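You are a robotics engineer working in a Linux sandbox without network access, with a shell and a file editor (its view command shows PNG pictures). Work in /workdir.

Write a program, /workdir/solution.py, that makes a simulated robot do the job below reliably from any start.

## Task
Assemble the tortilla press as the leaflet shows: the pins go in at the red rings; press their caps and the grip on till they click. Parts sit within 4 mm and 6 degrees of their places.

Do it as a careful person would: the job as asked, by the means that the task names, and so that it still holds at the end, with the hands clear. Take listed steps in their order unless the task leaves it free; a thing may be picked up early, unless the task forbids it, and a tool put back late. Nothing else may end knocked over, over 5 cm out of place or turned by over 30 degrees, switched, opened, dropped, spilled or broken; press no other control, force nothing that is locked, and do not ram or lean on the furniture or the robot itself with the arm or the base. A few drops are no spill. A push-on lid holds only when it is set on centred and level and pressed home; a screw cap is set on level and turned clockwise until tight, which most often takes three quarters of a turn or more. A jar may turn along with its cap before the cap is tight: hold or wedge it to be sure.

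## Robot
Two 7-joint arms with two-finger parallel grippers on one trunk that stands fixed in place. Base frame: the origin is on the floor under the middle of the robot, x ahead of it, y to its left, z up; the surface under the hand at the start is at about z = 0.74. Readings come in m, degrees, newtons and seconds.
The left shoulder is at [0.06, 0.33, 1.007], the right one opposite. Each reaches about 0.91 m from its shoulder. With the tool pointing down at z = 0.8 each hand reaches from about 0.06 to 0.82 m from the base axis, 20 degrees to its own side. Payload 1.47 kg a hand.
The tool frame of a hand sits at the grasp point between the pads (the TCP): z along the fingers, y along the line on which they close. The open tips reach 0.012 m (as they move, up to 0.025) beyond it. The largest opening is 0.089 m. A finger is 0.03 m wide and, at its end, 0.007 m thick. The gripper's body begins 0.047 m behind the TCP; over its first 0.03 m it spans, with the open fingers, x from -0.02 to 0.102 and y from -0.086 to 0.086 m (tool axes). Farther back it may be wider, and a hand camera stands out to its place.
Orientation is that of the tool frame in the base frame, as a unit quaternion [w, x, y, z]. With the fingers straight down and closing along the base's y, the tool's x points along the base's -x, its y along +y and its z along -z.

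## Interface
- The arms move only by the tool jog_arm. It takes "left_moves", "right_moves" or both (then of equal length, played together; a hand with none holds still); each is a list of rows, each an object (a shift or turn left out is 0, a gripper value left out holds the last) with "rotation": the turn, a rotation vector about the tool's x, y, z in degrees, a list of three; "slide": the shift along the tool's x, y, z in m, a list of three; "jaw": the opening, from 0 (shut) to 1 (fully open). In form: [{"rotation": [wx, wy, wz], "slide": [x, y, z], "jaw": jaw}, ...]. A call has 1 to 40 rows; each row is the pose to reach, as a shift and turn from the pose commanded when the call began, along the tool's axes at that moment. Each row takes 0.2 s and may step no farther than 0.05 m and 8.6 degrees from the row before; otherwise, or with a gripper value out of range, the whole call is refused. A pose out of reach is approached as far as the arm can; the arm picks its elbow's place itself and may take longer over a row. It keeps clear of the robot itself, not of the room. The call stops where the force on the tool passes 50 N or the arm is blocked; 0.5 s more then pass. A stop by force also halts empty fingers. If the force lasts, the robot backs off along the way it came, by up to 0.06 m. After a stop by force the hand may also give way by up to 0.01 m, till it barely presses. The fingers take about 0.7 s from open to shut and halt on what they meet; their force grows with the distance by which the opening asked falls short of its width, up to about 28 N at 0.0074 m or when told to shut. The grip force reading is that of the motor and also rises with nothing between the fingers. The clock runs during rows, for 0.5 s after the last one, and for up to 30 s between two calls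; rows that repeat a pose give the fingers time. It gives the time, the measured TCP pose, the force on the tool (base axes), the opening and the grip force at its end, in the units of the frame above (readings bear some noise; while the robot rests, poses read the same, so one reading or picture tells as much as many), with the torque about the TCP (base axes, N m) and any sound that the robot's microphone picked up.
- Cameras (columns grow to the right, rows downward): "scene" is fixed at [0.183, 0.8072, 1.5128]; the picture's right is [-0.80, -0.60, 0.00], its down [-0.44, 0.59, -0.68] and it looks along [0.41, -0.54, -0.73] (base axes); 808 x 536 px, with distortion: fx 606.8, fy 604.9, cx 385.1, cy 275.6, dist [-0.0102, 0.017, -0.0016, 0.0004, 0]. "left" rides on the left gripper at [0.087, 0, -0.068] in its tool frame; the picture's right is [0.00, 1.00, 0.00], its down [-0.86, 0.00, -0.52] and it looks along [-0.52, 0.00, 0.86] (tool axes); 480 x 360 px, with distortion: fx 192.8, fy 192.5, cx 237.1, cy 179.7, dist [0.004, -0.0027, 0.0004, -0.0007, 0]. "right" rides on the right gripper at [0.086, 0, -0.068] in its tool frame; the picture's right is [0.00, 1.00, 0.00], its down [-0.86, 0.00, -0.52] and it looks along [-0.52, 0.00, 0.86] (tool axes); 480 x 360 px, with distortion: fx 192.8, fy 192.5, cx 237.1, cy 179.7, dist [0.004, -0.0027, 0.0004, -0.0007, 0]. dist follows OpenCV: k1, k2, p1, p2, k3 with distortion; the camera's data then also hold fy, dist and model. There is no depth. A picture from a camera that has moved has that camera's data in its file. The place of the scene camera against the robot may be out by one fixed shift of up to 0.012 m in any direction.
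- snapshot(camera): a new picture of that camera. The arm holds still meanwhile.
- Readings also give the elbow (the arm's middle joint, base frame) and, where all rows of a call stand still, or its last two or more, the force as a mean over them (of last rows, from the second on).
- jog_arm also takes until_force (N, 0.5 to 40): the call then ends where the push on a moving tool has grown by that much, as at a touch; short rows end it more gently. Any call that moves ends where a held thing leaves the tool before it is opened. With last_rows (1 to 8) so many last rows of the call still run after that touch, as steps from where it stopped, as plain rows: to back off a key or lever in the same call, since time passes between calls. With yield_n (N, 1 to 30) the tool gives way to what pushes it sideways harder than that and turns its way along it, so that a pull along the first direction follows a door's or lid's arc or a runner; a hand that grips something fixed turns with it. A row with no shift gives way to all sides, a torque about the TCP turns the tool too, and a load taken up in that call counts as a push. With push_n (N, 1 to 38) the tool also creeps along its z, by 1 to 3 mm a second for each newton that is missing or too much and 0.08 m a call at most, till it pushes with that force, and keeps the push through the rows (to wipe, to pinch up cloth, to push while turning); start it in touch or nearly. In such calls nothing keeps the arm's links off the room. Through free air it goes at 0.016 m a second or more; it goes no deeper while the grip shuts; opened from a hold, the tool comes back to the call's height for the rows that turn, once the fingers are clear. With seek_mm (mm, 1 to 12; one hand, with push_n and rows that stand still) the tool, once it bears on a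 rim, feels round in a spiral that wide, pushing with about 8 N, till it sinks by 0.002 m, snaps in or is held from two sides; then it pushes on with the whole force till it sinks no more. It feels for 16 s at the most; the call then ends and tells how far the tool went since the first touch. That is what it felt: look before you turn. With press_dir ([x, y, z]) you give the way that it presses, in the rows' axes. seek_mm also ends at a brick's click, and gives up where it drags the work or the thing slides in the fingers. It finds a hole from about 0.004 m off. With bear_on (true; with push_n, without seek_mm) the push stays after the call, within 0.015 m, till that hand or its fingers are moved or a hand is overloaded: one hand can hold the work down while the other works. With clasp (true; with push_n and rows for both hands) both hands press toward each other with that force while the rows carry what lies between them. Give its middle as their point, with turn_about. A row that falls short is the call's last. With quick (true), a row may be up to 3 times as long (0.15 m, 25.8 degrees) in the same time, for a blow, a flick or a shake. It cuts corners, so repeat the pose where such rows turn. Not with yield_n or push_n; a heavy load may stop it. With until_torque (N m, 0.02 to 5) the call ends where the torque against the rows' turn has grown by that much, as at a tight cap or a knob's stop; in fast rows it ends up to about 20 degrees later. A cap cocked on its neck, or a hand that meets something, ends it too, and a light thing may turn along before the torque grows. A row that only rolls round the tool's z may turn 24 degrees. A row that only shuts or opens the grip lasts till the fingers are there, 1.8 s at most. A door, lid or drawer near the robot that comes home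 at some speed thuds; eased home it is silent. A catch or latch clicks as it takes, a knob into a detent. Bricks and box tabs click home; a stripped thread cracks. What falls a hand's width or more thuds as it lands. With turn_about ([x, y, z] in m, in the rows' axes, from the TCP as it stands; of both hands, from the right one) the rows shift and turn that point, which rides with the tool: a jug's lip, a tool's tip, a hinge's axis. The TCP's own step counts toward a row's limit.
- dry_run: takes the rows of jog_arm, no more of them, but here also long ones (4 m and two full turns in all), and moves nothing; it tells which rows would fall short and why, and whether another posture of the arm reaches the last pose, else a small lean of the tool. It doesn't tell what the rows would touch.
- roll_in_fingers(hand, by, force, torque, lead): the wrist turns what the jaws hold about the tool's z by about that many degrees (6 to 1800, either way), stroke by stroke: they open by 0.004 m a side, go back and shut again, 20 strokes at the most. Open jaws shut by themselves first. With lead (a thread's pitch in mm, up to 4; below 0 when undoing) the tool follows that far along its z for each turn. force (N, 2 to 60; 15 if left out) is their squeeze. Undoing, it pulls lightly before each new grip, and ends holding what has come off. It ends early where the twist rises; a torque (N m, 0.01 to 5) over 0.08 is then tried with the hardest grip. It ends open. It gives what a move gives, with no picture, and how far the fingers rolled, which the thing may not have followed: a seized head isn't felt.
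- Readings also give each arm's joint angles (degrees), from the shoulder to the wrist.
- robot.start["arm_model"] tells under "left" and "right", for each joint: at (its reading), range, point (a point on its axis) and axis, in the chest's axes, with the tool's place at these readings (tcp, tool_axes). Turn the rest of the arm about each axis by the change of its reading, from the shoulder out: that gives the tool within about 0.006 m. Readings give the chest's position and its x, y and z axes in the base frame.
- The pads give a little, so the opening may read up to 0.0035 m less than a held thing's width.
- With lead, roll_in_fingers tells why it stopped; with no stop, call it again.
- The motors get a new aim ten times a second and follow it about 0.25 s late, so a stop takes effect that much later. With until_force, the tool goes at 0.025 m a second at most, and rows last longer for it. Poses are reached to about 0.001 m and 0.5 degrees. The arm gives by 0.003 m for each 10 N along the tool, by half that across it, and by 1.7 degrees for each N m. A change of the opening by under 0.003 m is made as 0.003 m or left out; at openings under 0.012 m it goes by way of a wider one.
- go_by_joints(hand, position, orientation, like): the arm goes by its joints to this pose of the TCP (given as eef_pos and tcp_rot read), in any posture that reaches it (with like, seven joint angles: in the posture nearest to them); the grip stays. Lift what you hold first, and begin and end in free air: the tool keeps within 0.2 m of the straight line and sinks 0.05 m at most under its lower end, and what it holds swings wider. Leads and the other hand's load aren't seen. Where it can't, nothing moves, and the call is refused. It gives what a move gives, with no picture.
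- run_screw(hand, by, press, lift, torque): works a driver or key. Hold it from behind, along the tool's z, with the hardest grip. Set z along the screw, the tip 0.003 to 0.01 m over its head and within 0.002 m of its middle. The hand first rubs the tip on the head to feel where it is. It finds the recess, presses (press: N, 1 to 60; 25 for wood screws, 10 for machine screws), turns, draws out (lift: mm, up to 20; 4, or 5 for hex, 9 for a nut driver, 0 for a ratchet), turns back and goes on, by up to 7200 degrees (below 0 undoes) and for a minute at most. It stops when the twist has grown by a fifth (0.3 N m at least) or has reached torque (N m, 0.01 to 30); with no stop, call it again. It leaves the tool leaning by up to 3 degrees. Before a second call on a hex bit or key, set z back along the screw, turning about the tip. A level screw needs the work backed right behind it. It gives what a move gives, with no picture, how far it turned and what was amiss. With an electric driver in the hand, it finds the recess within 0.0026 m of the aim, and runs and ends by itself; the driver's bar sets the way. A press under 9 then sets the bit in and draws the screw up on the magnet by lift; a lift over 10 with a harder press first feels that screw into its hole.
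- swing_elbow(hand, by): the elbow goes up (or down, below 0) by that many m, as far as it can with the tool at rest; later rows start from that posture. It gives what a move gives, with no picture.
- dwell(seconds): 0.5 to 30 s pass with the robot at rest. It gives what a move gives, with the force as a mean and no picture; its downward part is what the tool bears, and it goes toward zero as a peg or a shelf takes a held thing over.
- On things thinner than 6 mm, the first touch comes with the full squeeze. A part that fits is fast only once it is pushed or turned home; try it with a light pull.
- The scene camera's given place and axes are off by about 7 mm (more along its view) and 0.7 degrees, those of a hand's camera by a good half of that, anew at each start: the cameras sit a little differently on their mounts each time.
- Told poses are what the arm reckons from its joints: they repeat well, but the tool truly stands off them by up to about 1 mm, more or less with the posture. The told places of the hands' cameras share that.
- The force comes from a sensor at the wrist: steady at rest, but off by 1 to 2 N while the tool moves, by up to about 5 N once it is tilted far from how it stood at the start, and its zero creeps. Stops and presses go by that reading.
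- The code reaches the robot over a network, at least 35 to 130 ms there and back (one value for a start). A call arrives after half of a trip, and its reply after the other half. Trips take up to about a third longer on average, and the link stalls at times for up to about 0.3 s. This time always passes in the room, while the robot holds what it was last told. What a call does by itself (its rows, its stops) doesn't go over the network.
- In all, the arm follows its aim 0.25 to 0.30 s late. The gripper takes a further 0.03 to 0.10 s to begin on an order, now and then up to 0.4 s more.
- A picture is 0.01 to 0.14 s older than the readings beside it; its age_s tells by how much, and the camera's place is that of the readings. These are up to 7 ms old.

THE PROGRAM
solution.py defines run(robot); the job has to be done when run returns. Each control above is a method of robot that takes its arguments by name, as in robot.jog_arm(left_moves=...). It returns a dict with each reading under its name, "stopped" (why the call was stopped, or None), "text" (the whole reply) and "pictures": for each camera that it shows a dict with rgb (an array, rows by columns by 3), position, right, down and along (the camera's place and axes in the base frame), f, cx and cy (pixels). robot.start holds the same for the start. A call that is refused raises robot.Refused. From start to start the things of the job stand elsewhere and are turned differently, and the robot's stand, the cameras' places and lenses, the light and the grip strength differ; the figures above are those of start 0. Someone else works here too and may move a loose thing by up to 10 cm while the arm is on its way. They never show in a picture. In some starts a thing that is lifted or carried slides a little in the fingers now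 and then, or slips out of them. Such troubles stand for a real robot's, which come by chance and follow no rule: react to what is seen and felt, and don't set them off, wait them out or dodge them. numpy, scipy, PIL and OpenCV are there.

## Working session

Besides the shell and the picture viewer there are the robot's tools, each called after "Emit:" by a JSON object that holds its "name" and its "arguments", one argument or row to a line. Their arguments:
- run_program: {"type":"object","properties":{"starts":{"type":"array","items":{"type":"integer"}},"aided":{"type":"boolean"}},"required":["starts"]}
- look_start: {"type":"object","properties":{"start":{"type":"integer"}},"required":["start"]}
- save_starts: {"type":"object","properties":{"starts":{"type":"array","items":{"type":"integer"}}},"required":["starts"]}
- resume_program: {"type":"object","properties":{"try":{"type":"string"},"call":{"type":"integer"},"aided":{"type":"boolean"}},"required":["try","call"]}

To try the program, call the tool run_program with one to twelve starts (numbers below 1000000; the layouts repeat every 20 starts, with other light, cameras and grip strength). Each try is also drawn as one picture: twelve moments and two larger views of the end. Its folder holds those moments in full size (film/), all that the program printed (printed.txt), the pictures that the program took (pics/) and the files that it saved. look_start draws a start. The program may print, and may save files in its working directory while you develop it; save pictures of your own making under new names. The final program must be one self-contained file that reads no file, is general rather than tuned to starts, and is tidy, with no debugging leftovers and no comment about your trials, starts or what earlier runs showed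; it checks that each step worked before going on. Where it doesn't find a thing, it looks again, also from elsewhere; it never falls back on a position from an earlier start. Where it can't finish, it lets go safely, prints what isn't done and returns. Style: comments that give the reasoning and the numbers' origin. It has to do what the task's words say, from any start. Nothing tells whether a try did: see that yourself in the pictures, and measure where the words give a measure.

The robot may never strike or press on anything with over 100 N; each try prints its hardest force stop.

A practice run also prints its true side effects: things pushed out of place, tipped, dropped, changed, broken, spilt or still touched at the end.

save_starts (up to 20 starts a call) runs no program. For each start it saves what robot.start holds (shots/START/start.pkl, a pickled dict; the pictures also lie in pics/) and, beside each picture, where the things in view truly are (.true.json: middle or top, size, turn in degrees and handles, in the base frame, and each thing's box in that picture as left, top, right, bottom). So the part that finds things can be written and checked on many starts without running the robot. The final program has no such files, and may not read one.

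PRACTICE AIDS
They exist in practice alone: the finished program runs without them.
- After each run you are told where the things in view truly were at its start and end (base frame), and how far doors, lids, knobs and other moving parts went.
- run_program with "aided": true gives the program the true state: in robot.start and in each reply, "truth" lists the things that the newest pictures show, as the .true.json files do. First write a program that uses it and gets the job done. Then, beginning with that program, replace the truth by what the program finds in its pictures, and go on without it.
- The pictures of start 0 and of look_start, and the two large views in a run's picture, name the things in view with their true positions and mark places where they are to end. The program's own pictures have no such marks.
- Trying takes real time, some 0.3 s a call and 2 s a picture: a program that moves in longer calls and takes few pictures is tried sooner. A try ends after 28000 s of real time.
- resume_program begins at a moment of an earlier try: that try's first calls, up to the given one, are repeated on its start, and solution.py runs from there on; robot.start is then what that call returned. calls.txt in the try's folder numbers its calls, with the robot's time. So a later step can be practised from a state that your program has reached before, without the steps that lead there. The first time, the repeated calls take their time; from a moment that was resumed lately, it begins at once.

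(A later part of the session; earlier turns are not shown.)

```bash
cd /workdir && sed -n 1150,1600p solution.py
```

```text
    outward = offset = unit(across(flange))
    for _ in range(3):
        wrist = flange - 0.076 * offset
        span = norm(wrist, axis=-1, keepdims=True)
        bend = np.arccos(np.clip((span ** 2 + 0.351 ** 2 - 0.298 ** 2) / (2 * span * 0.351), -1, 1))
        pitch = np.arcsin(wrist[..., 2:] / span) - bend
        # The elbow swings a little to keep the wrist outward.
        offset = unit(across(rising(wrist, pitch - np.radians(13))) + 0.35 * outward)
    roll = np.arctan2((tools[..., :3, 1] * offset).sum(-1), (tools[..., :3, 0] * offset).sum(-1))
    elbow = wrist - 0.351 * rising(wrist, pitch)
    return span[..., 0], SIDE[hand] * np.degrees(roll), wrist + shoulder(hand), elbow + shoulder(hand)


def limb(hand, tools):
    """Points along the camera, the hand and the forearm."""
    wrist, elbow = (point[..., None, :] for point in posture(hand, tools)[2:])
    on_hand = carry(tools, np.array([(0.08, 0, -0.08), (0, 0, -0.09), (0, 0, -0.17), (0, 0, -0.25)]))
    return np.concatenate([on_hand, wrist + (elbow - wrist) * np.c_[[0, 0.25, 0.5, 0.75, 1]]], -2)


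class Arms:
    """The robot's readings and its plain moves."""

    def __init__(self, robot):
        self.robot = robot
        self.tool, self.opening, self.force, self.roll = {}, {}, {}, {}
        self.failed = {hand: [] for hand in SIDE}  # poses that proved out of reach
        self.clicked = False
        self.read(robot.start)

    def read(self, reply):
        for hand in SIDE:
            w, x, y, z = reply[f"{hand}_tcp_rot"]
            self.tool[hand] = pose_of(reply[f"{hand}_eef_pos"], Rotation.from_quat([x, y, z, w]))
            self.opening[hand] = reply[f"{hand}_width"]
            self.force[hand] = np.array(reply.get(f"{hand}_mean force", reply[f"{hand}_force"]))
            self.roll[hand] = reply[f"{hand}_joint angles"][6]
        self.clicked |= any(sound in str(reply.get("heard")) for sound in ("snap", "click"))
        return reply.get("stopped")

    def strain(self, hand, tools):
        """A cost for poses near the end of the reach (0.649) or of the last joint, or far from upright."""
        span, roll = posture(hand, tools)[:2]
        lean = np.degrees(np.arccos(np.clip(-tools[..., 2, 2], -1, 1)))
        cost = 1.5 * ramp(span, 0.55, 0.635) ** 2 + ramp(np.abs(roll), 110, 168) ** 2 + 0.4 * (lean / 45) ** 2
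        out = (span > 0.635) | (span < 0.27) | (np.abs(roll) > 168) | (lean > 56)
        for pose in self.failed[hand]:
            out |= norm(tools[..., :3, :] - pose[:3], axis=-2) @ (1, 1, 1, 6) < 0.9
        return np.where(out, np.inf, cost)

    def rows(self, hand, poses):
        rows, last = [], np.zeros(3)
        for pose in poses:
            step = untwist(inv(self.tool[hand]) @ pose)
            turn = np.degrees(step[3:])
            last = min((turn, turn - 360 * unit(turn)), key=lambda option: norm(option - last))
            rows.append({"slide": step[:3].tolist(), "rotation": last.tolist()})
        return rows

    def follow(self, hand, waypoints, opening=None, pace=0.035, **options):
        """Go through the waypoints at `pace` metres a row. Returns why the move stopped, or None."""
        poses, last = [], self.tool[hand]
        for waypoint in waypoints:
            distance, angle = apart(last, waypoint)
            count = int(max(distance / pace, angle / 7.5)) + 1
            poses += [between(last, waypoint, (k + 1) / count) for k in range(count)]
            last = waypoint
        while poses:
            chunk, poses = poses[:30], poses[30:]
            rows = self.rows(hand, chunk + chunk[-1:] * 2)  # repeated rows let the arm settle
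            if opening is not None:
                rows[0]["jaw"] = float(np.clip(opening / OPEN, 0, 1))
            stopped = self.read(self.robot.jog_arm(**{f"{hand}_moves": rows}, **options))
            distance, angle = apart(self.tool[hand], chunk[-1])
            if stopped or distance > 0.01 or angle > 5:
                return stopped or "the arm fell short"
        return None

    def set_jaw(self, hand, opening):
        self.read(self.robot.jog_arm(**{f"{hand}_moves": [{"jaw": float(np.clip(opening / OPEN, 0, 1))}] * 2}))

    def shift_both(self, shifts):
        """Shift the aim of each hand, in the base frame, and read the forces at rest."""
        count = int(max(map(norm, shifts.values())) / 0.005) + 1
        moves = {f"{hand}_moves": [{"slide": (self.tool[hand][:3, :3].T @ shift * min(1, k / count)).tolist()}
                                   for k in range(1, count + 4)] for hand, shift in shifts.items()}
        return self.read(self.robot.jog_arm(**moves))

    def reaches(self, hand, waypoints):
        if len(waypoints) > 40:  # the most that one call takes
            waypoints = waypoints[1:-4:2] + waypoints[-4:]
        reply = self.robot.dry_run(**{f"{hand}_moves": self.rows(hand, waypoints)})
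        return "fall short" not in reply["text"]

    def raise_elbow(self, hand):
        self.read(self.robot.swing_elbow(hand=hand, by=0.2))

    def reset_posture(self, hand):
        """Long turns make the elbow drift inward: bring it up and a little out again, in free air."""
        tool = self.tool[hand]
        bearing = -SIDE[hand] * heading(tool[:3, 3] - shoulder(hand))
        x, y, z, w = Rotation.from_matrix(tool[:3, :3]).as_quat()
        like = [float(bearing - 20), 20, 25, 100, -10, 75, float(posture(hand, tool)[1])]
        with contextlib.suppress(self.robot.Refused):
            self.read(self.robot.go_by_joints(hand=hand, position=tool[:3, 3].tolist(), orientation=[w, x, y, z],
                                              like=like))

    def arc(self, hand, start, goal, contrary=False):
        """Poses from one to the other, spinning the way round that suits the last joint, or the contrary one."""
        (spin, lean), (end_spin, end_lean) = spin_and_lean(start), spin_and_lean(goal)
        expected = SIDE[hand] * (posture(hand, goal)[1] - self.roll[hand])
        turn = expected + wrap(end_spin - spin - expected)
        turn -= 360 * np.sign(turn) * contrary
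        count = int(max(norm(goal[:3, 3] - start[:3, 3]) / 0.03, (abs(turn) + norm(end_lean - lean)) / 13)) + 1
        return [tool_at(start[:3, 3] + share * (goal[:3, 3] - start[:3, 3]), spin + share * turn,
                        lean + share * (end_lean - lean)) for share in np.linspace(0, 1, count + 1)]



# ---------------------------------------------------------------------------------------- planning

SPARE, RELEASE = 9 * MM, 5 * MM  # the jaws open this much wider than a part, to take it and to leave it
MARGIN = 1.5 * MM  # the least clearance: the told poses and the fits are each good to about 1 mm
HALF_HOVER, HOVER = frame(z=-20 * MM), frame(z=-45 * MM)  # the latter has the grasp point in mid-picture
LEAD_IN = 23 * MM  # fingertips that are to bear on a face start this far from it
CRUISE = BENCH + 0.135  # what travels stays 24 mm over the tall posts, wherever they may have been put


class Seat:
    """A part's place in the press: `home` in the frame of the `anchor`, the part that takes it.

    stops:    the distances from home, in mm, at which the part halts for a look on its way in
    nearly:   from how far short of home the fingertips can push it the rest of the way
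    landmark: for a part that goes in level, the thing that it meets first
    faces:    its outer face and, for a push fit, the one that the other hand must back, each as
              (part, pose in the press frame with x pointing inward, half its height)
    """

    def __init__(self, name, part, anchor, home, stops, nearly=3, landmark=None, faces=()):
        self.name, self.part, self.anchor, self.home = name, part, anchor, home
        self.stops, self.nearly, self.landmark, self.faces = np.array(stops) * MM, nearly * MM, landmark, faces
        self.axial, self.snaps, self.clicked = landmark is not None, len(faces) == 2, False
        self.tries, self.checked, part.seat = 0, False, self

    @property
    def done(self):
        """A push fit clicks only at home; for the rest, 3 mm leave a margin to the task's 4."""
        return self.clicked if self.snaps else self.misfit()[0] < 3 * MM

    @property
    def way(self):
        return (self.anchor.pose @ self.home)[:3, 0] if self.axial else -UP

    def target(self, short=0.0):
        """The part's pose `short` of home; a round part keeps the roll that it has."""
        pose = self.anchor.pose @ self.home
        if self.axial:
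            turn = inv(pose) @ self.part.pose
            pose = pose @ frame(roll=np.degrees(np.arctan2(turn[2, 1] - turn[1, 2], turn[1, 1] + turn[2, 2])))
        return shifted(pose, -short * self.way)

    def misfit(self):
        """How far the part is short of home, how far it is off its line, and by what angle."""
        short = (self.target()[:3, 3] - self.part.pose[:3, 3]) @ self.way
        return (short, *apart(self.target(short), self.part.pose))


class Goal:
    """Where a part is to go: a stack of equally good poses, and the straight run into them.

    sight: a point in the part's frame that the hand's camera must see
    props: the poses, with their costs, in which the other hand could back the push
    after: for each pose, the cost of what follows there
    """

    def __init__(self, poses, run_in, sight=None, props=None, after=0.0):
        self.poses, self.run_in, self.sight, self.props, self.after = poses, run_in, sight, props, after


@lru_cache(maxsize=None)
def grasps_of(kind):
    """All directions from which a kind of part can be pinched, 15 degrees apart.

    Returns a typical tool pose for each, and for each the width and the poses and costs of its
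    offsets: along the faces, and with the fingertips up to 12 mm past their middle, or a little short.
    """
    typical, options = [], []
    for pinch, tilt, flip in itertools.product(kind.pinches, range(0, 360, 15), (0, 180)):
        turn, tip = frame(pitch=tilt) @ frame(yaw=flip), tip_reach(pinch.width)
        offsets = box(pinch.slides, (0,), range(-6, 13, 2))
        poses = shifted(np.tile(turn, (len(offsets), 1, 1)),
                        offsets * (1, 0, 0) + (offsets[:, 2:] - tip) * turn[:3, 2])
        face = carry(inv(poses), pinch.face)
        covered = ((np.abs(face[..., 0]) < PAD_HALF_WIDTH * MM) & (face[..., 2] < tip)).mean(1)
        covered = np.minimum(covered / pinch.most_covered, 1)
        costs = 3 * (1 - covered) ** 2 + 10 * np.abs(face[..., 0].mean(1)) + 15 * (12 * MM - offsets[:, 2])
        typical.append(pinch.pose @ turn @ frame(z=6 * MM - tip))
        options.append((pinch.width, pinch.pose @ poses, np.where(covered > 0.35, costs, np.inf)))
    return np.array(typical), options


@lru_cache(maxsize=None)
def fingertip_poses(half_height):
    """Poses of the shut hand that bear on an upright face at the origin and push along x, and costs.

    Leaning forward, the front edge of the tips meets the middle of the face. Leaning back, the
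    fingers hook over its upper edge, which is less sure but reaches farther.
    """
    poses, costs = [], []
    for tilt, roll, flip in itertools.product((-30, -15, 15, 30, 45), range(-45, 46, 15), (1, -1)):
        contact, overlap = (0, 0) if tilt > 0 else (half_height * MM, (half_height + 4) * MM)
        poses.append(frame(roll=roll) @ frame(z=contact, pitch=-tilt) @ FINGERS_DOWN
                     @ frame(PAD_HALF_WIDTH * MM, 0, overlap - tip_reach(0), yaw=90 - 90 * flip))
        costs.append(0.4 * (tilt < 0) + 0.2 * (flip < 0))
    return np.array(poses), np.array(costs)


def tightness(gaps):
    """A cost for small clearances."""
    return np.where(gaps < MARGIN, np.inf, 0.6 * ramp(gaps, 6 * MM, MARGIN) ** 2)


def crowding(hand, tools, other_tools):
    """A cost for how near the two arms come to each other, and for crossing them."""
    points, others = limb(hand, tools), limb(OTHER[hand], other_tools)
    least = norm(points[..., None, :] - others[..., None, :, :], axis=-1).min((-2, -1))
    crossed = ramp(SIDE[hand] * (others[..., 2, 1] - points[..., 2, 1]), -0.03, 0.1)
    # The links touch when these points are 0.127 m apart.
    return np.where(least < 0.145, np.inf, 2 * ramp(least, 0.25, 0.135) ** 2 + 2 * crossed)


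def reaching_over(way):
    """A cost for each hand that pushes this way: an arm from the far side leaves the other no room to watch."""
    return np.array([1.5 * max(0, side * way[1]) for side in SIDE.values()])


class Planner:
    """Chooses hands, grasps and places. Costs are near 0 for what is easy, and 1 or more for what is hard."""

    def __init__(self, world, arms):
        self.world, self.arms = world, arms
        self.first_station = None

    def effort(self, hand, tools):
        """The strain of working at these poses, and of coming down to them from the cruising height."""
        costs = np.full(tools.shape[:-2], np.inf)
        steep = tools[..., 2, 2] < -0.5
        above = tools[steep] @ HOVER
        above[:, 2, 3] = np.maximum(above[:, 2, 3], CRUISE + 0.03)
        costs[steep] = np.maximum(self.arms.strain(hand, tools[steep]), self.arms.strain(hand, above))
        return costs

    def props(self, seat, face, short=0.0):
        """The clear poses in which shut fingertips can push a face home from `short` of it, and their costs."""
        _, pose, half_height = face
        pose = self.world.base.pose @ pose
        poses, costs = fingertip_poses(half_height)
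        obstacles = self.world.obstacles(*(part for part, _, _ in seat.faces))
        gaps = [min(gap(hand_shape(0), pose @ frame(-back) @ tips, obstacles, 0.01)
                    for back in (0, short, short + LEAD_IN)) for tips in poses]
        return pose @ poses, costs + tightness(np.array(gaps))

    def prop_costs(self, hand, props, other_tools):
        poses, costs = props
        return costs + self.effort(hand, poses) + crowding(hand, poses, other_tools[..., None, :, :])

    def tip_costs(self, front, back=None):
        """A table over the hand at the front face, its poses there, and the other hand's at the back."""
        costs = np.array([front[1] + self.effort(hand, front[0]) for hand in SIDE])
        if back is None:
            return costs
        return costs[..., None] + [self.prop_costs(OTHER[hand], back, front[0]) for hand in SIDE]

    def goal_for(self, seat):
        home, run_in = seat.anchor.pose @ seat.home, -seat.way * seat.stops[0]
        if not seat.axial:
            return Goal(home[None], run_in)
        # A pin or a cap may lie on any of its eight flats, so every roll about its axis is tried.
        poses = np.array([home @ frame(roll=roll) for roll in range(0, 360, 15)])
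        ahead = np.array([seat.part.shape.high[0] + 10 * MM, 0, 0])
        return Goal(poses, run_in, ahead, self.props(seat, seat.faces[1]) if seat.snaps else None)

    def goal_costs(self, goal, grasps):
        """A table over hands, the goal's poses and the grasps."""
        tools = goal.poses[:, None] @ grasps
        costs = np.array([np.maximum(self.effort(hand, tools), self.effort(hand, shifted(tools, goal.run_in)))
                          for hand in SIDE])
        costs += reaching_over(-unit(goal.run_in))[:, None, None] + np.reshape(goal.after, (-1, 1))
        if goal.sight is not None:
            _, down, along = carry(inv(grasps @ TOLD_MOUNT), goal.sight[None])[:, 0].T
            costs[..., (down > 0.6 * along) | (down < -0.75 * along)] = np.inf
        if goal.props is not None:
            for table, hand in zip(costs, SIDE):
                able = np.isfinite(table)
                table[able] += self.prop_costs(OTHER[hand], goal.props, tools[able]).min(-1, initial=np.inf)
        return costs

    def transfer(self, part, start, goal, limit=np.inf):
        """The best way to take a part from `start` to a goal: its cost, and (hand, grasp, width, end).

        A part that is already held keeps its hand and grasp.
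        """
        obstacles = self.world.obstacles(part, *self.world.riders(part, start))
        if part.hand:
            typical, options = part.grasp[None], [(part.width, part.grasp[None], np.zeros(1))]
            taking = np.array([[0 if hand == part.hand else np.inf] for hand in SIDE])
        else:
            typical, options = grasps_of(part.kind)
            taking = np.array([self.effort(hand, start @ typical) for hand in SIDE])

        def leaving(width, pose):
            """Tests, as (hand's shape, part's pose, way back, obstacles), for the open hand's way to or from it."""
            around = obstacles + [(rider.shape, at) for rider, at in self.world.riders(part, pose).items()]
            return [(hand_shape(width), pose, back, around) for back in (np.eye(4), HALF_HOVER, HOVER)]

        def best_offset(direction, tests):
            width, grasps, costs = options[direction]
            tests = tests + [(hand_shape(width + 14 * MM), np.eye(4), np.eye(4), [(part.shape, np.eye(4))])]
            tests += [] if part.hand else leaving(width + SPARE, start)
            hoped = np.where(np.isfinite(costs), 0.0, np.inf)
            for shape, pose, back, things in tests:
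                able = np.isfinite(hoped)
                hoped[able] = np.maximum(hoped[able], tightness(corner_gaps(shape, pose @ grasps[able] @ back, things)))

            def exactly(k):
                least = min(gap(shape, pose @ grasps[k] @ back, things, 0.006) for shape, pose, back, things in tests)
                return tightness(least) - hoped[k], grasps[k]

            return cheapest(costs + hoped, exactly, slack=0.2)

        @lru_cache(maxsize=None)
        def can_take(direction):
            return best_offset(direction, [])[1] is not None

        def outcome(side, end, direction):
            if not can_take(direction):
                return np.inf, None
            width, end = options[direction][0], goal.poses[end]
            run_in = [(hand_shape(width), shifted(end, k * goal.run_in), np.eye(4), obstacles) for k in (0, 0.5, 1)]
            # To let go the hand needs no margin, since a light touch does no harm then.
            cost, grasp = best_offset(direction, run_in + leaving(width + RELEASE - 2 * MARGIN, end))
            return cost, (list(SIDE)[side], grasp, width, end)

        return cheapest(taking[:, None] + self.goal_costs(goal, typical), outcome, limit, slack=0.6)

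    def free_poses(self, part, tilt=0.0):
        """Poses in which a part can be laid on bare bench, with room for the fingers round it."""
        lying = frame(pitch=tilt) @ part.kind.outlines[0][0][0]
        height = BENCH - carry(lying, part.shape.corners)[:, 2].min()
        poses = np.array([frame(0, 0, height, yaw) @ lying for yaw in range(0, 360, 30)])
        places = PLAN[::12, ::12][self.world.bare[::12, ::12] > 0.03]
        poses = np.vstack([shifted(poses, (x, y, 0)) for x, y in places] or [poses[:0]])
        points = carry(poses, np.vstack([part.shape.corners, part.kind.inside]))
        free = (read_plan(self.world.inland, points) > 0.04) & (read_plan(self.world.bare, points) > 0.01)
        poses, things = poses[free.all(1)], self.world.things(part)
        poses = poses[corner_gaps(part.shape, poses, things, 0.03) >= 0.03]
        # A long part could still lie right across a small one.
        edges = np.vstack([carry(pose, shape.points[::4]) for shape, pose in things])
        return poses[part.shape.near(carry(inv(poses), edges), 0.03).min(-1) >= 0.03]

    def into_open(self, part):
        """A transfer to a free place near by, if possible one where it is easily taken again, or None.

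        The hand cannot lean far enough to lay an upended part flat: tipped 12 degrees past its balance, it falls over.
        """
        length, _, height = part.shape.high - part.shape.low
        toppling = part.upended and not part.hand
        tilt = toppling * np.sign(part.pose[2, 0]) * (12 - heading(np.array([height, length])))
        stages = self.free_poses(part, tilt)
        stages = stages[np.argsort(norm(stages[:, :3, 3] - part.pose[:3, 3], axis=1))[:360]]
        again = stages[:, None] @ frame(pitch=-tilt) @ grasps_of(part.kind)[0]
        after = np.min([self.effort(hand, again) for hand in SIDE], (0, 2), initial=4)
        if part in self.world.caps:
            stages, after = np.vstack([stages @ frame(roll=roll) for roll in (0, 45, 90, 135)]), np.tile(after, 4)
        return self.transfer(part, part.pose, Goal(stages, 0.03 * UP, after=after))[1]

    def first_leg(self, part, goal):
        """The transfer to make now, or None if the part cannot be pinched, and whether it ends at the goal.

        A stop on the bench lets the other hand take over, or the same one take the part another way.
        """
        if part.upended:
            return self.into_open(part), False
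        direct, plan = self.transfer(part, part.pose, goal)
        detour = 1.5  # the cost put on handling a part twice
        if direct > detour + 1.5 and (goal.sight is not None or plan is None):
            typical, stages = grasps_of(part.kind)[0], self.free_poses(part)
            there = np.array([self.effort(hand, stages[:, None] @ typical) for hand in SIDE])
            taking = np.array([self.effort(hand, part.pose @ typical) for hand in SIDE])
            legs = [(there + ends[:, None]).min((0, 2)) for ends in (taking, self.goal_costs(goal, typical).min(1))]
            tried = itertools.count()

            def both_legs(k):
                if next(tried) > 25:
                    return np.inf, None
                first, leg = self.transfer(part, part.pose, Goal(stages[k][None], 0.03 * UP), legs[0][k] + 2)
                second, onward = self.transfer(part, stages[k], goal, legs[1][k] + 2)
                return (first + second - legs[0][k] - legs[1][k] if leg and onward else np.inf), leg

            way = norm(stages[:, :3, 3] - part.pose[:3, 3], axis=1)
            leg = cheapest(legs[0] + legs[1] + way + detour, both_legs, direct - 0.6, slack=1.5)[1]
            if leg:
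                return leg, False
        if plan:
            return plan, True
        leg = self.into_open(part)
        if leg and gap(part.shape, part.pose, self.world.things(part)) > 0.025:
            raise Setback(f"there is no way to bring the {part.name} to its place")
        return leg, False

    def way_out(self, part):
        """How shut fingertips can slide a part into the open or into reach: (hand, pose on its top, shift), or None."""
        things = self.world.things(part) + self.world.room[1:]
        corners = carry(part.pose, part.shape.corners)

        def room(shift):
            on_bench = read_plan(self.world.inland, corners + shift).min() > 0.02
            gaps = sum(gap(part.shape, shifted(part.pose, share * shift), things) for share in (0.3, 1))
            # An upright hand works with ease up to x = 0.7; leaning, the fingertips reach 0.15 m farther.
            return gaps - 0.4 * max(0, (corners + shift)[:, 0].mean() - 0.7) - (not on_bench)

        shift = max([0.04 * frame(yaw=way)[:3, 0] for way in range(0, 360, 30)], key=room)
        if room(shift) < room(0) + 0.005 or corners[:, 2].min() > BENCH + 0.005:
            return None
        top = (*(part.pose @ part.kind.pinches[0].pose)[:2, 3], corners[:, 2].max())
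        tools = np.array([tool_at((0, 0, 0), spin, (0, -lean)) for spin in range(0, 360, 30) for lean in (0, 20, 40)])
        lowest = [tips[tips[:, 2] < tips[:, 2].min() + MM].mean(0) for tips in carry(tools, hand_shape(0).corners)]
        tools = shifted(tools, top - np.array(lowest))

        def clear(side, k):
            least = min(gap(hand_shape(0), shifted(tools[k], share * shift), things) for share in (0, 0.5, 1))
            return tightness(least), (list(SIDE)[side], tools[k], shift)

        return cheapest(np.array([self.effort(hand, tools) for hand in SIDE]), clear)[1]

    def step_effort(self, base, seat):
        """How hard it is, with the base at that pose, to hold a pin at home, or both ends of a push fit."""
        def props(face):
            tips, costs = fingertip_poses(face[2])
            tools = base @ face[1] @ tips
            return tools, np.where(corner_gaps(hand_shape(0), tools, self.world.room[1:]) < 0.01, np.inf, costs)

        if seat.snaps:
            return self.tip_costs(*map(props, seat.faces)).min()
        # The hand leans 15 degrees so as to see the pin's tip; rolled by over 30 it would foul the lid.
        home = base @ seat.home
        tools = np.array([home @ frame(roll=roll) @ frame(-0.012, pitch=-15) @ FINGERS_DOWN for roll in (-30, 0, 30)])
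        return (self.tip_costs((tools, 0)).min(1) + reaching_over(home[:3, 0])).min()

    def better_station(self, seats, bearable):
        """A transfer that slides the base to where the hands can work on it, or None if it does well enough."""
```

```bash
cd /workdir && sed -n 1600,2020p solution.py
```

```text
        """A transfer that slides the base to where the hands can work on it, or None if it does well enough."""
        world, base = self.world, self.world.base
        efforts = [self.step_effort(base.pose, seat) for seat in seats]
        if max(efforts) < bearable:
            return None
        self.first_station = base.pose if self.first_station is None else self.first_station
        steps = (-90, -60, -40, -20, 0, 20, 40, 60, 90)
        poses = np.array([shifted(base.pose @ frame(yaw=yaw), shift) for shift in box(steps, steps, (0,))
                          for yaw in range(-20, 21, 10)])
        others = world.things(base, *world.mounted) + world.room[1:]
        poses = poses[(read_plan(world.inland, carry(poses, base.shape.corners)) > 0.015).all(1)
                      & (corner_gaps(base.shape, poses, others, 0.012) >= 0.012)]
        # If at all possible, the base stays within 50 mm and 30 degrees of where it was found.
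        distance, angle = np.transpose([apart(self.first_station, pose) for pose in poses] or np.zeros((0, 2)))
        costs = 10 * distance + angle / 40 + 3 * ramp(distance, 0.04, 0.055) + 3 * ramp(angle, 20, 30)

        def outcome(k):
            effort = sum(self.step_effort(poses[k], seat) for seat in seats)
            if effort + costs[k] > sum(efforts) - 0.5:
                return np.inf, None
            if min(gap(base.shape, between(base.pose, poses[k], share), others) for share in (0.5, 1)) < 0.01:
                return np.inf, None
            plan = self.transfer(base, base.pose, Goal(poses[k][None], np.zeros(3)))[1]
            return (effort if plan else np.inf), plan

        return cheapest(costs, outcome, sum(efforts), slack=0.3 * len(seats))[1]


# ---------------------------------------------------------------------------------------- handling

# The force reading is off by up to 2 N in motion, and the base starts to slide at 4 to 7 N.
TOUCH, BUMP = 4.0, 10.0


class Handler:
    """Looks, moves and handles parts, and keeps the world up to date with all of it."""

    def __init__(self, robot):
        self.robot, self.arms, self.world = robot, Arms(robot), World()
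        self.planner = Planner(self.world, self.arms)
        self.cameras = {hand: Camera() for hand in SIDE}
        self.latest = {hand: self.view_of(hand, robot.start) for hand in SIDE}
        self.busy = set()  # hands that must stay where they are while the other one moves
        self.sweeps = 0

    def held(self, hand):
        return next((part for part in self.world.parts if part.hand == hand), None)

    def body(self, hand):
        return hand_shape(self.arms.opening[hand]), self.arms.tool[hand]

    def view_of(self, hand, reply):
        return View(reply["pictures"][hand], self.cameras[hand], self.arms.opening[hand], self.body(OTHER[hand]))

    def look(self, hand):
        view = self.latest[hand] = self.view_of(hand, self.robot.snapshot(camera=hand))
        self.arms.tool[hand] = view.tool
        self.track()
        return view

    def track(self):
        """Carry the held parts along with the hands, and notice when the jaws have closed on nothing."""
        for hand in SIDE:
            part = self.held(hand)
            if part:
                self.world.put(part, self.arms.tool[hand] @ inv(part.grasp))
                if self.arms.opening[hand] < part.width - 6 * MM:
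                    part.hand = None
                    if part is not self.world.base:
                        part.pose, part.fallen = None, True
                    raise Setback(f"the {part.name} slipped out of the fingers")

    def feel(self, hand, waypoints, force, opening=None, pace=0.02):
        """Move until the force has grown by so much. Returns whether the move was cut short."""
        stopped = self.arms.follow(hand, waypoints, opening, pace, until_force=force)
        self.track()
        return stopped is not None

    def creep(self, hand, waypoints, opening=None):
        """Move among the things, where nothing should be touched."""
        if self.feel(hand, waypoints, BUMP, opening):
            self.arms.failed[hand].append(waypoints[-1])
            raise Setback(f"the {hand} hand met something on its way")

    def clearance(self, hand, tool, opening):
        """The least gap that the hand and its load would have at a pose."""
        part = self.held(hand)
        obstacles = self.world.obstacles(part) + [self.body(OTHER[hand])]
        least = gap(hand_shape(opening), tool, obstacles)
        return min(least, gap(part.shape, tool @ inv(part.grasp), obstacles)) if part else least

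    def aloft(self, hand, tool):
        """A pose raised until the hand and its load are at the cruising height."""
        part, corners = self.held(hand), hand_shape(self.arms.opening[hand]).corners
        if part:
            corners = np.vstack([corners, carry(inv(part.grasp), part.shape.corners)])
        return shifted(tool, UP * max(0, CRUISE - carry(tool, corners)[:, 2].min()))

    def route(self, hand, goal, opening, onward):
        """A clear way at the cruising height to above the goal: direct, higher, or nearer the robot.

        A wrist that has been stretched out straight may have turned over; it then has to spin the contrary way.
        """
        start, top = self.arms.tool[hand], self.aloft(hand, goal)
        least = min(0.015, *(self.clearance(hand, end, opening) - MM for end in (start, top)))
        back = unit((shoulder(hand) - (start + top)[:3, 3] / 2) * (1, 1, 0))
        turned_over = abs(self.arms.roll[hand] - posture(hand, start)[1]) > 30
        for contrary in (False, True)[:1 + turned_over]:
            for inward, upward in ((0, 0), (0.05, 0.02), (0.1, 0.05), (0.18, 0.08)):
                ends = (shifted(end, inward * back + upward * UP) for end in (start, top))
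                path = [self.aloft(hand, pose) for pose in self.arms.arc(hand, *ends, contrary)] + [top]
                if (all(self.clearance(hand, pose, opening) > least for pose in path)
                        and self.arms.reaches(hand, path + [goal, *onward])):
                    return path
        return None

    def travel(self, hand, goal, opening=None, onward=()):
        """Go up, across and down to a pose from which the `onward` ones are in reach."""
        if OTHER[hand] not in self.busy:
            self.clear_away(OTHER[hand])
        self.fly(hand, goal, opening, onward)

    def fly(self, hand, goal, opening=None, onward=()):
        distance, angle = apart(self.arms.tool[hand], goal)
        if distance > 0.03 or angle > 15:
            self.straight(hand, self.aloft(hand, self.arms.tool[hand]))
            widest = max(self.arms.opening[hand], opening or 0)
            path = self.route(hand, goal, widest, onward)
            if path is None:
                self.arms.raise_elbow(hand)
                path = self.route(hand, goal, widest, onward)
            if path is None:
                self.arms.failed[hand] += list(onward) or [goal]
                raise Setback(f"the {hand} arm finds no way to where it is needed")
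            stopped = self.arms.follow(hand, path, opening)
            self.track()
            if stopped:
                raise Setback(f"the {hand} arm was stopped on its way")
        self.straight(hand, goal, opening)

    def straight(self, hand, goal, opening=None):
        distance, angle = apart(self.arms.tool[hand], goal)
        if distance > 2 * MM or angle > 1 or (opening is not None and abs(opening - self.arms.opening[hand]) > 4 * MM):
            self.creep(hand, [goal], opening)

    def park(self, hand):
        """Take a hand out of the way, to its own side, with its last joint in mid-range."""
        spot = tool_at((0.4, 0.52 * SIDE[hand], 1.0), 130 * SIDE[hand])
        if apart(self.arms.tool[hand], spot)[0] > 0.02:
            self.fly(hand, spot)
            self.arms.reset_posture(hand)

    def clear_away(self, hand):
        """Park a hand, even if the other arm is in its way or one of its joints is wound to the end."""
        with contextlib.suppress(Setback):
            return self.park(hand)
        with contextlib.suppress(Setback):
            self.park(OTHER[hand])
            return self.park(hand)
        # Going by the joints, the tool may sink by 50 mm.
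        self.creep(hand, [shifted(self.aloft(hand, self.arms.tool[hand]), 0.07 * UP)])
        self.arms.reset_posture(hand)
        return self.park(hand)

    def observe(self, points, distance, rays, coming=()):
        """Picture some points with a free hand: if possible from that far and along one of the `rays`.

        The hand also keeps clear of the poses to which the other one is `coming`.
        """
        hands = [hand for hand in SIDE if hand not in self.busy and not self.held(hand)]
        leans = [(0, 0)] + [size * frame(yaw=way)[:2, 0] for size in (20, 40) for way in range(0, 360, 45)]
        turns = np.array([tool_at((0, 0, 0), spin, lean) for spin in range(0, 360, 30) for lean in leans])
        # The points may come in mid-picture, or 20 degrees above or below it.
        aims = [carry(TOLD_MOUNT, distance * scale * unit(np.array([0, down, 1])))
                for scale in (1, 1.3, 1.7) for down in (-0.36, 0, 0.36)]
        tools = np.vstack([shifted(turns, points.mean(0) - turns[:, :3, :3] @ aim) for aim in aims])
        sights = points.mean(0) - (tools @ TOLD_MOUNT)[:, :3, 3]
        costs = 8 * (1 - (unit(sights) @ unit(np.array(rays)).T).max(1)) + 2 * (norm(sights, axis=1) / distance - 1)
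        costs = np.tile(costs, (len(hands), 1))
        for table, hand in zip(costs, hands):
            table += self.planner.effort(hand, tools) + norm(tools[:, :3, 3] - self.arms.tool[hand][:3, 3], axis=1)
            table += np.abs(posture(hand, tools)[1] - self.arms.roll[hand]) / 400
            if OTHER[hand] not in hands:
                table += 3 * np.max([crowding(hand, tools, pose) for pose in (self.arms.tool[OTHER[hand]], *coming)], 0)

        def outlook(side, k):
            hand = hands[side]
            fixed = [] if OTHER[hand] in hands else [self.body(OTHER[hand])]
            if gap(hand_shape(OPEN), tools[k], self.world.obstacles() + fixed) < 0.025:
                return np.inf, None
            shown = self.latest[hand].moved(tools[k], fixed).shows(points, self.world.things()).mean()
            return 3 * (1 - shown), (hand, tools[k])

        choice = cheapest(costs, outlook)[1]
        if choice is None:
            raise Setback("there is no place to look from")
        self.travel(*choice, OPEN)
        return self.look(choice[0])

    def inspect(self, part, ray=-UP):
        """A picture that a part fills well, of the sides that face upward."""
        points = part.shape.points[part.shape.rank < 120 / len(part.shape.rank)]
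        size = norm(part.shape.high - part.shape.low)
        return self.observe(carry(part.pose, points) + 3 * MM * UP, 0.14 + 0.35 * size, [ray])

    def look_about(self, part, ray):
        """A picture of all within 0.1 m of where a part last was, from high enough to clear it."""
        place = (*part.last_pose[:2, 3], BENCH + (0.05 if part.fallen else 0.01))
        return self.observe(rod([(0, 200)], 12, axis=2) + place, 0.27, [ray])

    def sweep(self):
        """Picture the bench from three sides with each free hand, from 0.28 m above it.

        Each time the hands stand elsewhere, a little higher and turned another way.
        """
        views, (aside, rise, turn) = [], np.multiply((0.06, 0.03, -35), (0, 1, -1, 0.5)[self.sweeps % 4])
        self.sweeps += 1
        for hand, stops in (("left", ((0.62, 0.38, 90), (0.60, 0.30, 180), (0.58, 0.25, 270))),
                            ("right", ((0.62, -0.1, -90), (0.64, -0.1, -180), (0.58, -0.03, -270)))):
            for x, y, spin in stops if hand not in self.busy and not self.held(hand) else ():
                tools = [tool_at((x - back, y + aside * SIDE[hand], 0.95 + abs(rise)), spin + turn * SIDE[hand])
                         for back in (0, 0.05, 0.1, 0.15)]
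                tool = next((t for t in tools if gap(hand_shape(OPEN), t, self.world.room) > 0.02), tools[-1])
                with contextlib.suppress(Setback):  # a view that cannot be had is left out
                    self.travel(hand, tool, OPEN)
                    views.append(self.look(hand))
        return views

    def survey(self):
        """Learn the cameras' offsets and colours, the room, and where the parts lie."""
        world, views = self.world, list(self.latest.values())
        for view in views:
            learn_wood([view])
        world.map_room(views)
        views += self.sweep()
        for camera in self.cameras.values():
            calibrate_on_fingers([view for view in views if view.camera is camera])
            learn_wood([view for view in views if view.camera is camera])
        world.map_room(views)
        # Until the cameras are calibrated their views disagree, so each part is first fitted in one.
        calibrate_on_parts([part for part in world.parts[:4] if world.search(part, views, 1)], views)
        world.take_stock(views)
        calibrate_on_parts([part for part in world.parts[:6] if part.pose is not None], views)

    def hunt(self, part):
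        """Look for a part round its last place, from two sides, and then all over the bench."""
        views, ray = [], -UP
        for _ in range(0 if part.last_pose is None else 2):
            with contextlib.suppress(Setback):
                views.append(self.look_about(part, ray))
                # Views from two sides agree only on a part that lies as it should.
                if self.world.recognise(part, views[-1:] if part.fallen else views):
                    return True
                ray = unit(views[-1].eye - part.last_pose[:3, 3]) * (1, 1, 0) - UP
        views += self.sweep()
        return self.world.recognise(part, views) or (part.fallen and self.world.search(part, views, 1))

    def locate(self, part):
        """Find a part again, and if it fell, see from three sides how it has come to lie."""
        def from_three_sides(picture):
            views = []
            for ray in ((0, 0, -1), (0.6, 0.6, -1), (0.6, -0.6, -1)):
                with contextlib.suppress(Setback):
                    views.append(picture(part, ray))
            return views

        # The lid and the lever do not roll away, but they may lie tilted on the press, where no colour shows them.
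        if part.fallen and part.kind.nose:
            if self.world.find_fallen(part, from_three_sides(self.look_about), 0.035, CONVINCING):
                return
        found = self.hunt(part)
        if found and part.fallen:
            found = self.world.find_fallen(part, from_three_sides(self.inspect), 0.012, FAIR)
        if not found:
            if part.fallen and part.kind.nose and part.glimpse is not None:  # next time, look for it tilted there
                part.last_pose = shifted(part.last_pose, part.glimpse - part.last_pose[:3, 3])
            part.pose = None if part is not self.world.base else part.pose
            raise Setback(f"the {part.name} is not to be found")

    def find_front(self, part):
        """Look at a part until its nose shows or, from low down, its bore.

        If neither does, the front is the end that the looks taken together speak for.
        """
        evidence = 0
        for look in range(4 if part in self.world.caps else 2):
            ahead = part.pose[:3, 0]
            view = self.inspect(part, -UP if part.kind.nose else -ahead * (1, 1, 0) - 0.7 * UP)
            fit, pose, turned, signs = self.world.front_signs(part, view)
            if not fit and not look:
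                self.locate(part)
                raise Setback(f"the {part.name} is not where it was")
            if not fit:
                break
            evidence = signs + abs(evidence) * (pose[:3, 0] @ ahead)
            self.world.put(part, pose if evidence > 0 else turned)
            if (abs(signs) if part.kind.nose else signs) > PLAIN:
                break
        part.front_known = True

    def pick(self, part, hand, grasp, width):
        """Hover over a part, measure it afresh, and take it."""
        planned = part.pose
        self.travel(hand, planned @ grasp @ HOVER, width + SPARE, [planned @ grasp])
        if not self.world.recognise(part, [self.look(hand)]):
            self.arms.failed[hand].append(planned @ grasp)  # perhaps it is only hard to see from here
            self.locate(part)
            raise Setback(f"the {part.name} was not where it had been")
        distance, angle = apart(planned, part.pose)
        if distance > 0.008 or angle > 12:
            raise Setback(f"the {part.name} has moved")
        part.front_known = True
        self.creep(hand, [part.pose @ grasp @ HOVER, part.pose @ grasp])
        self.arms.set_jaw(hand, 0)
        # The reading may be up to 3.5 mm under the width.
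        if not -5 * MM < self.arms.opening[hand] - width < 2.5 * MM:
            self.let_go(hand, width)
            part.pose = None if part.fallen else part.pose
            raise Setback(f"the fingers missed the {part.name}")
        # The pads centre and square the part; only what lies in their plane stays as it was.
        slip = untwist(inv(grasp) @ inv(part.pose) @ self.arms.tool[hand]) * (1, 0, 1, 0, 1, 0)
        part.hand, part.grasp, part.width, part.origin = hand, grasp @ twist(slip), width, part.pose
        part.fallen = False
        self.track()

    def let_go(self, hand, width):
        part = self.held(hand)
        if part:
            part.hand = None
        self.arms.set_jaw(hand, max(width, self.arms.opening[hand]) + RELEASE)
        self.feel(hand, [self.arms.tool[hand] @ HOVER], BUMP)

    def check_hold(self, part, view):
        """Measure how a part sits in the fingers: as it was taken, unless it has plainly slid."""
        tool = self.arms.tool[part.hand]
        told = 0.2 if view.camera is self.cameras[part.hand] else 1.5  # the two arms disagree a little
        droop = 7 if part in self.world.pins else 0.7  # only a pin is held far from its centre of mass
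        firm, loose = (spread(part.pose, tool @ frame(z=0.015), (slide, told, slide), (told / 3, turn, told / 3))
                       for slide, turn in ((1.5, droop), (8, 12)))
        fit, pose = self.world.refit(part, part.pose, [view], firm, loose)
        if fit > FAIR:
            part.pose, part.grasp = pose, inv(pose) @ tool

    def lay_down(self, part, pose):
        hand = part.hand
        self.travel(hand, shifted(pose, 0.03 * UP) @ part.grasp, onward=[pose @ part.grasp])
        self.check_hold(part, self.look(hand))
        self.feel(hand, [shifted(pose, rise * UP) @ part.grasp for rise in (0.03, 0)], TOUCH)
        if part.pose[2, 3] > pose[2, 3] + 8 * MM:
            self.world.bare[norm(PLAN - pose[:2, 3], axis=2) < 0.08] = 0
            raise Setback(f"something lies where the {part.name} was to be put down")
        self.let_go(hand, part.width)
        self.world.put(part, pose)
        if abs(pose[2, 0]) > 0.3:  # it was set down on an edge, to fall over
            part.pose, part.fallen = None, True

    def drag_clear(self, part):
        """Slide a part to where the fingers can get at its sides; the pads grip better than the bench."""
        plan = self.planner.way_out(part)
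        if plan is None:
            raise Setback(f"there is no way to take the {part.name}")
        hand, tool, shift = plan
        self.travel(hand, tool @ HOVER, 0, [tool, shifted(tool, shift)])
        self.feel(hand, [shifted(tool, rise * MM * UP) for rise in (8, -3)], TOUCH, pace=0.004)
        self.arms.follow(hand, [shifted(self.arms.tool[hand], shift)], pace=0.004, push_n=TOUCH,
                         press_dir=(-UP @ tool[:3, :3]).tolist())
        self.feel(hand, [self.arms.tool[hand] @ HOVER], BUMP)
        part.pose, part.fallen = None, True

    def put_aside(self, part):
        """Lay a held part on bare bench, or else back where it came from."""
        plan = self.planner.into_open(part)
        self.lay_down(part, plan[3] if plan else part.origin)

    def fetch(self, part, goal):
        """Get a part into a hand, held so that it can go on to the goal. Returns its pose there."""
        for _ in range(4):
            if part.hand:
                plan = self.planner.transfer(part, part.pose, goal)[1] if part.front_known else None
                if plan:
                    return plan[3]
                self.put_aside(part)
            if part.pose is None:
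                self.locate(part)
            if not (part.front_known or part.upended):
                self.find_front(part)
            plan, final = self.planner.first_leg(part, goal)
            if plan is None:
                self.drag_clear(part)
                continue
            self.pick(part, *plan[:3])
            if final:
                return plan[3]
            self.lay_down(part, plan[3])
        raise Setback(f"the {part.name} cannot be taken the right way")


# --------------------------------------------------------------------------------------------- job

ATTEMPTS = 8  # for each step
SLIDE = 6.0  # enough for a pin's cone to centre itself, and too little to slide the base and lid
HARDEST_PUSH = 36.0  # push fits take up to 30 N
# Where a part is blocked although it looks lined up, it is tried this far aside. For what goes in
# level the first number is the height, which a camera above it measures worst.
NUDGES = np.array([(0, 0), (1.5, 0), (-1.5, 0), (0, 1.5), (0, -1.5), (-3, 0), (3, 0)]) * MM


def leaflet_steps(world):
    """The seats of the parts, in the order in which the leaflet has them filled."""
    base, lever = world.base, world.lever
    lever_home = frame(0, (LEVER_BORE[0] - LEVER_HOLE[0]) * MM, (LEVER_BORE[1] - LEVER_HOLE[1]) * MM)
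    # The grip is aimed 1 mm high: the lever can rise to meet it, but not sink.
    grip_home = frame(0, (LEVER_HALF + GRIP_HALF) * MM, (LEVER_HOLE[1] + 1) * MM, yaw=-90)

    def hinge(name, pin, cap, bore):
        # The pin's head ends against the post with the red ring; the cap goes on its far end.
        home = frame((POST_OUTER + HEAD_HALF) * MM, bore[0] * MM, bore[1] * MM, yaw=180)
        cap_home = home @ frame((PIN_END - CAP_DEPTH + CAP_HALF) * MM, yaw=180)
        faces = (cap, cap_home @ frame(cap.shape.low[0]), 9), (pin, home @ frame(-HEAD_HALF * MM), 10.5)
        ring, post = (Part("landmark", kind) for kind in landmark_kinds(bore))
        # The tip meets the first post 99 mm short of home, the part between the posts at 75 mm
```

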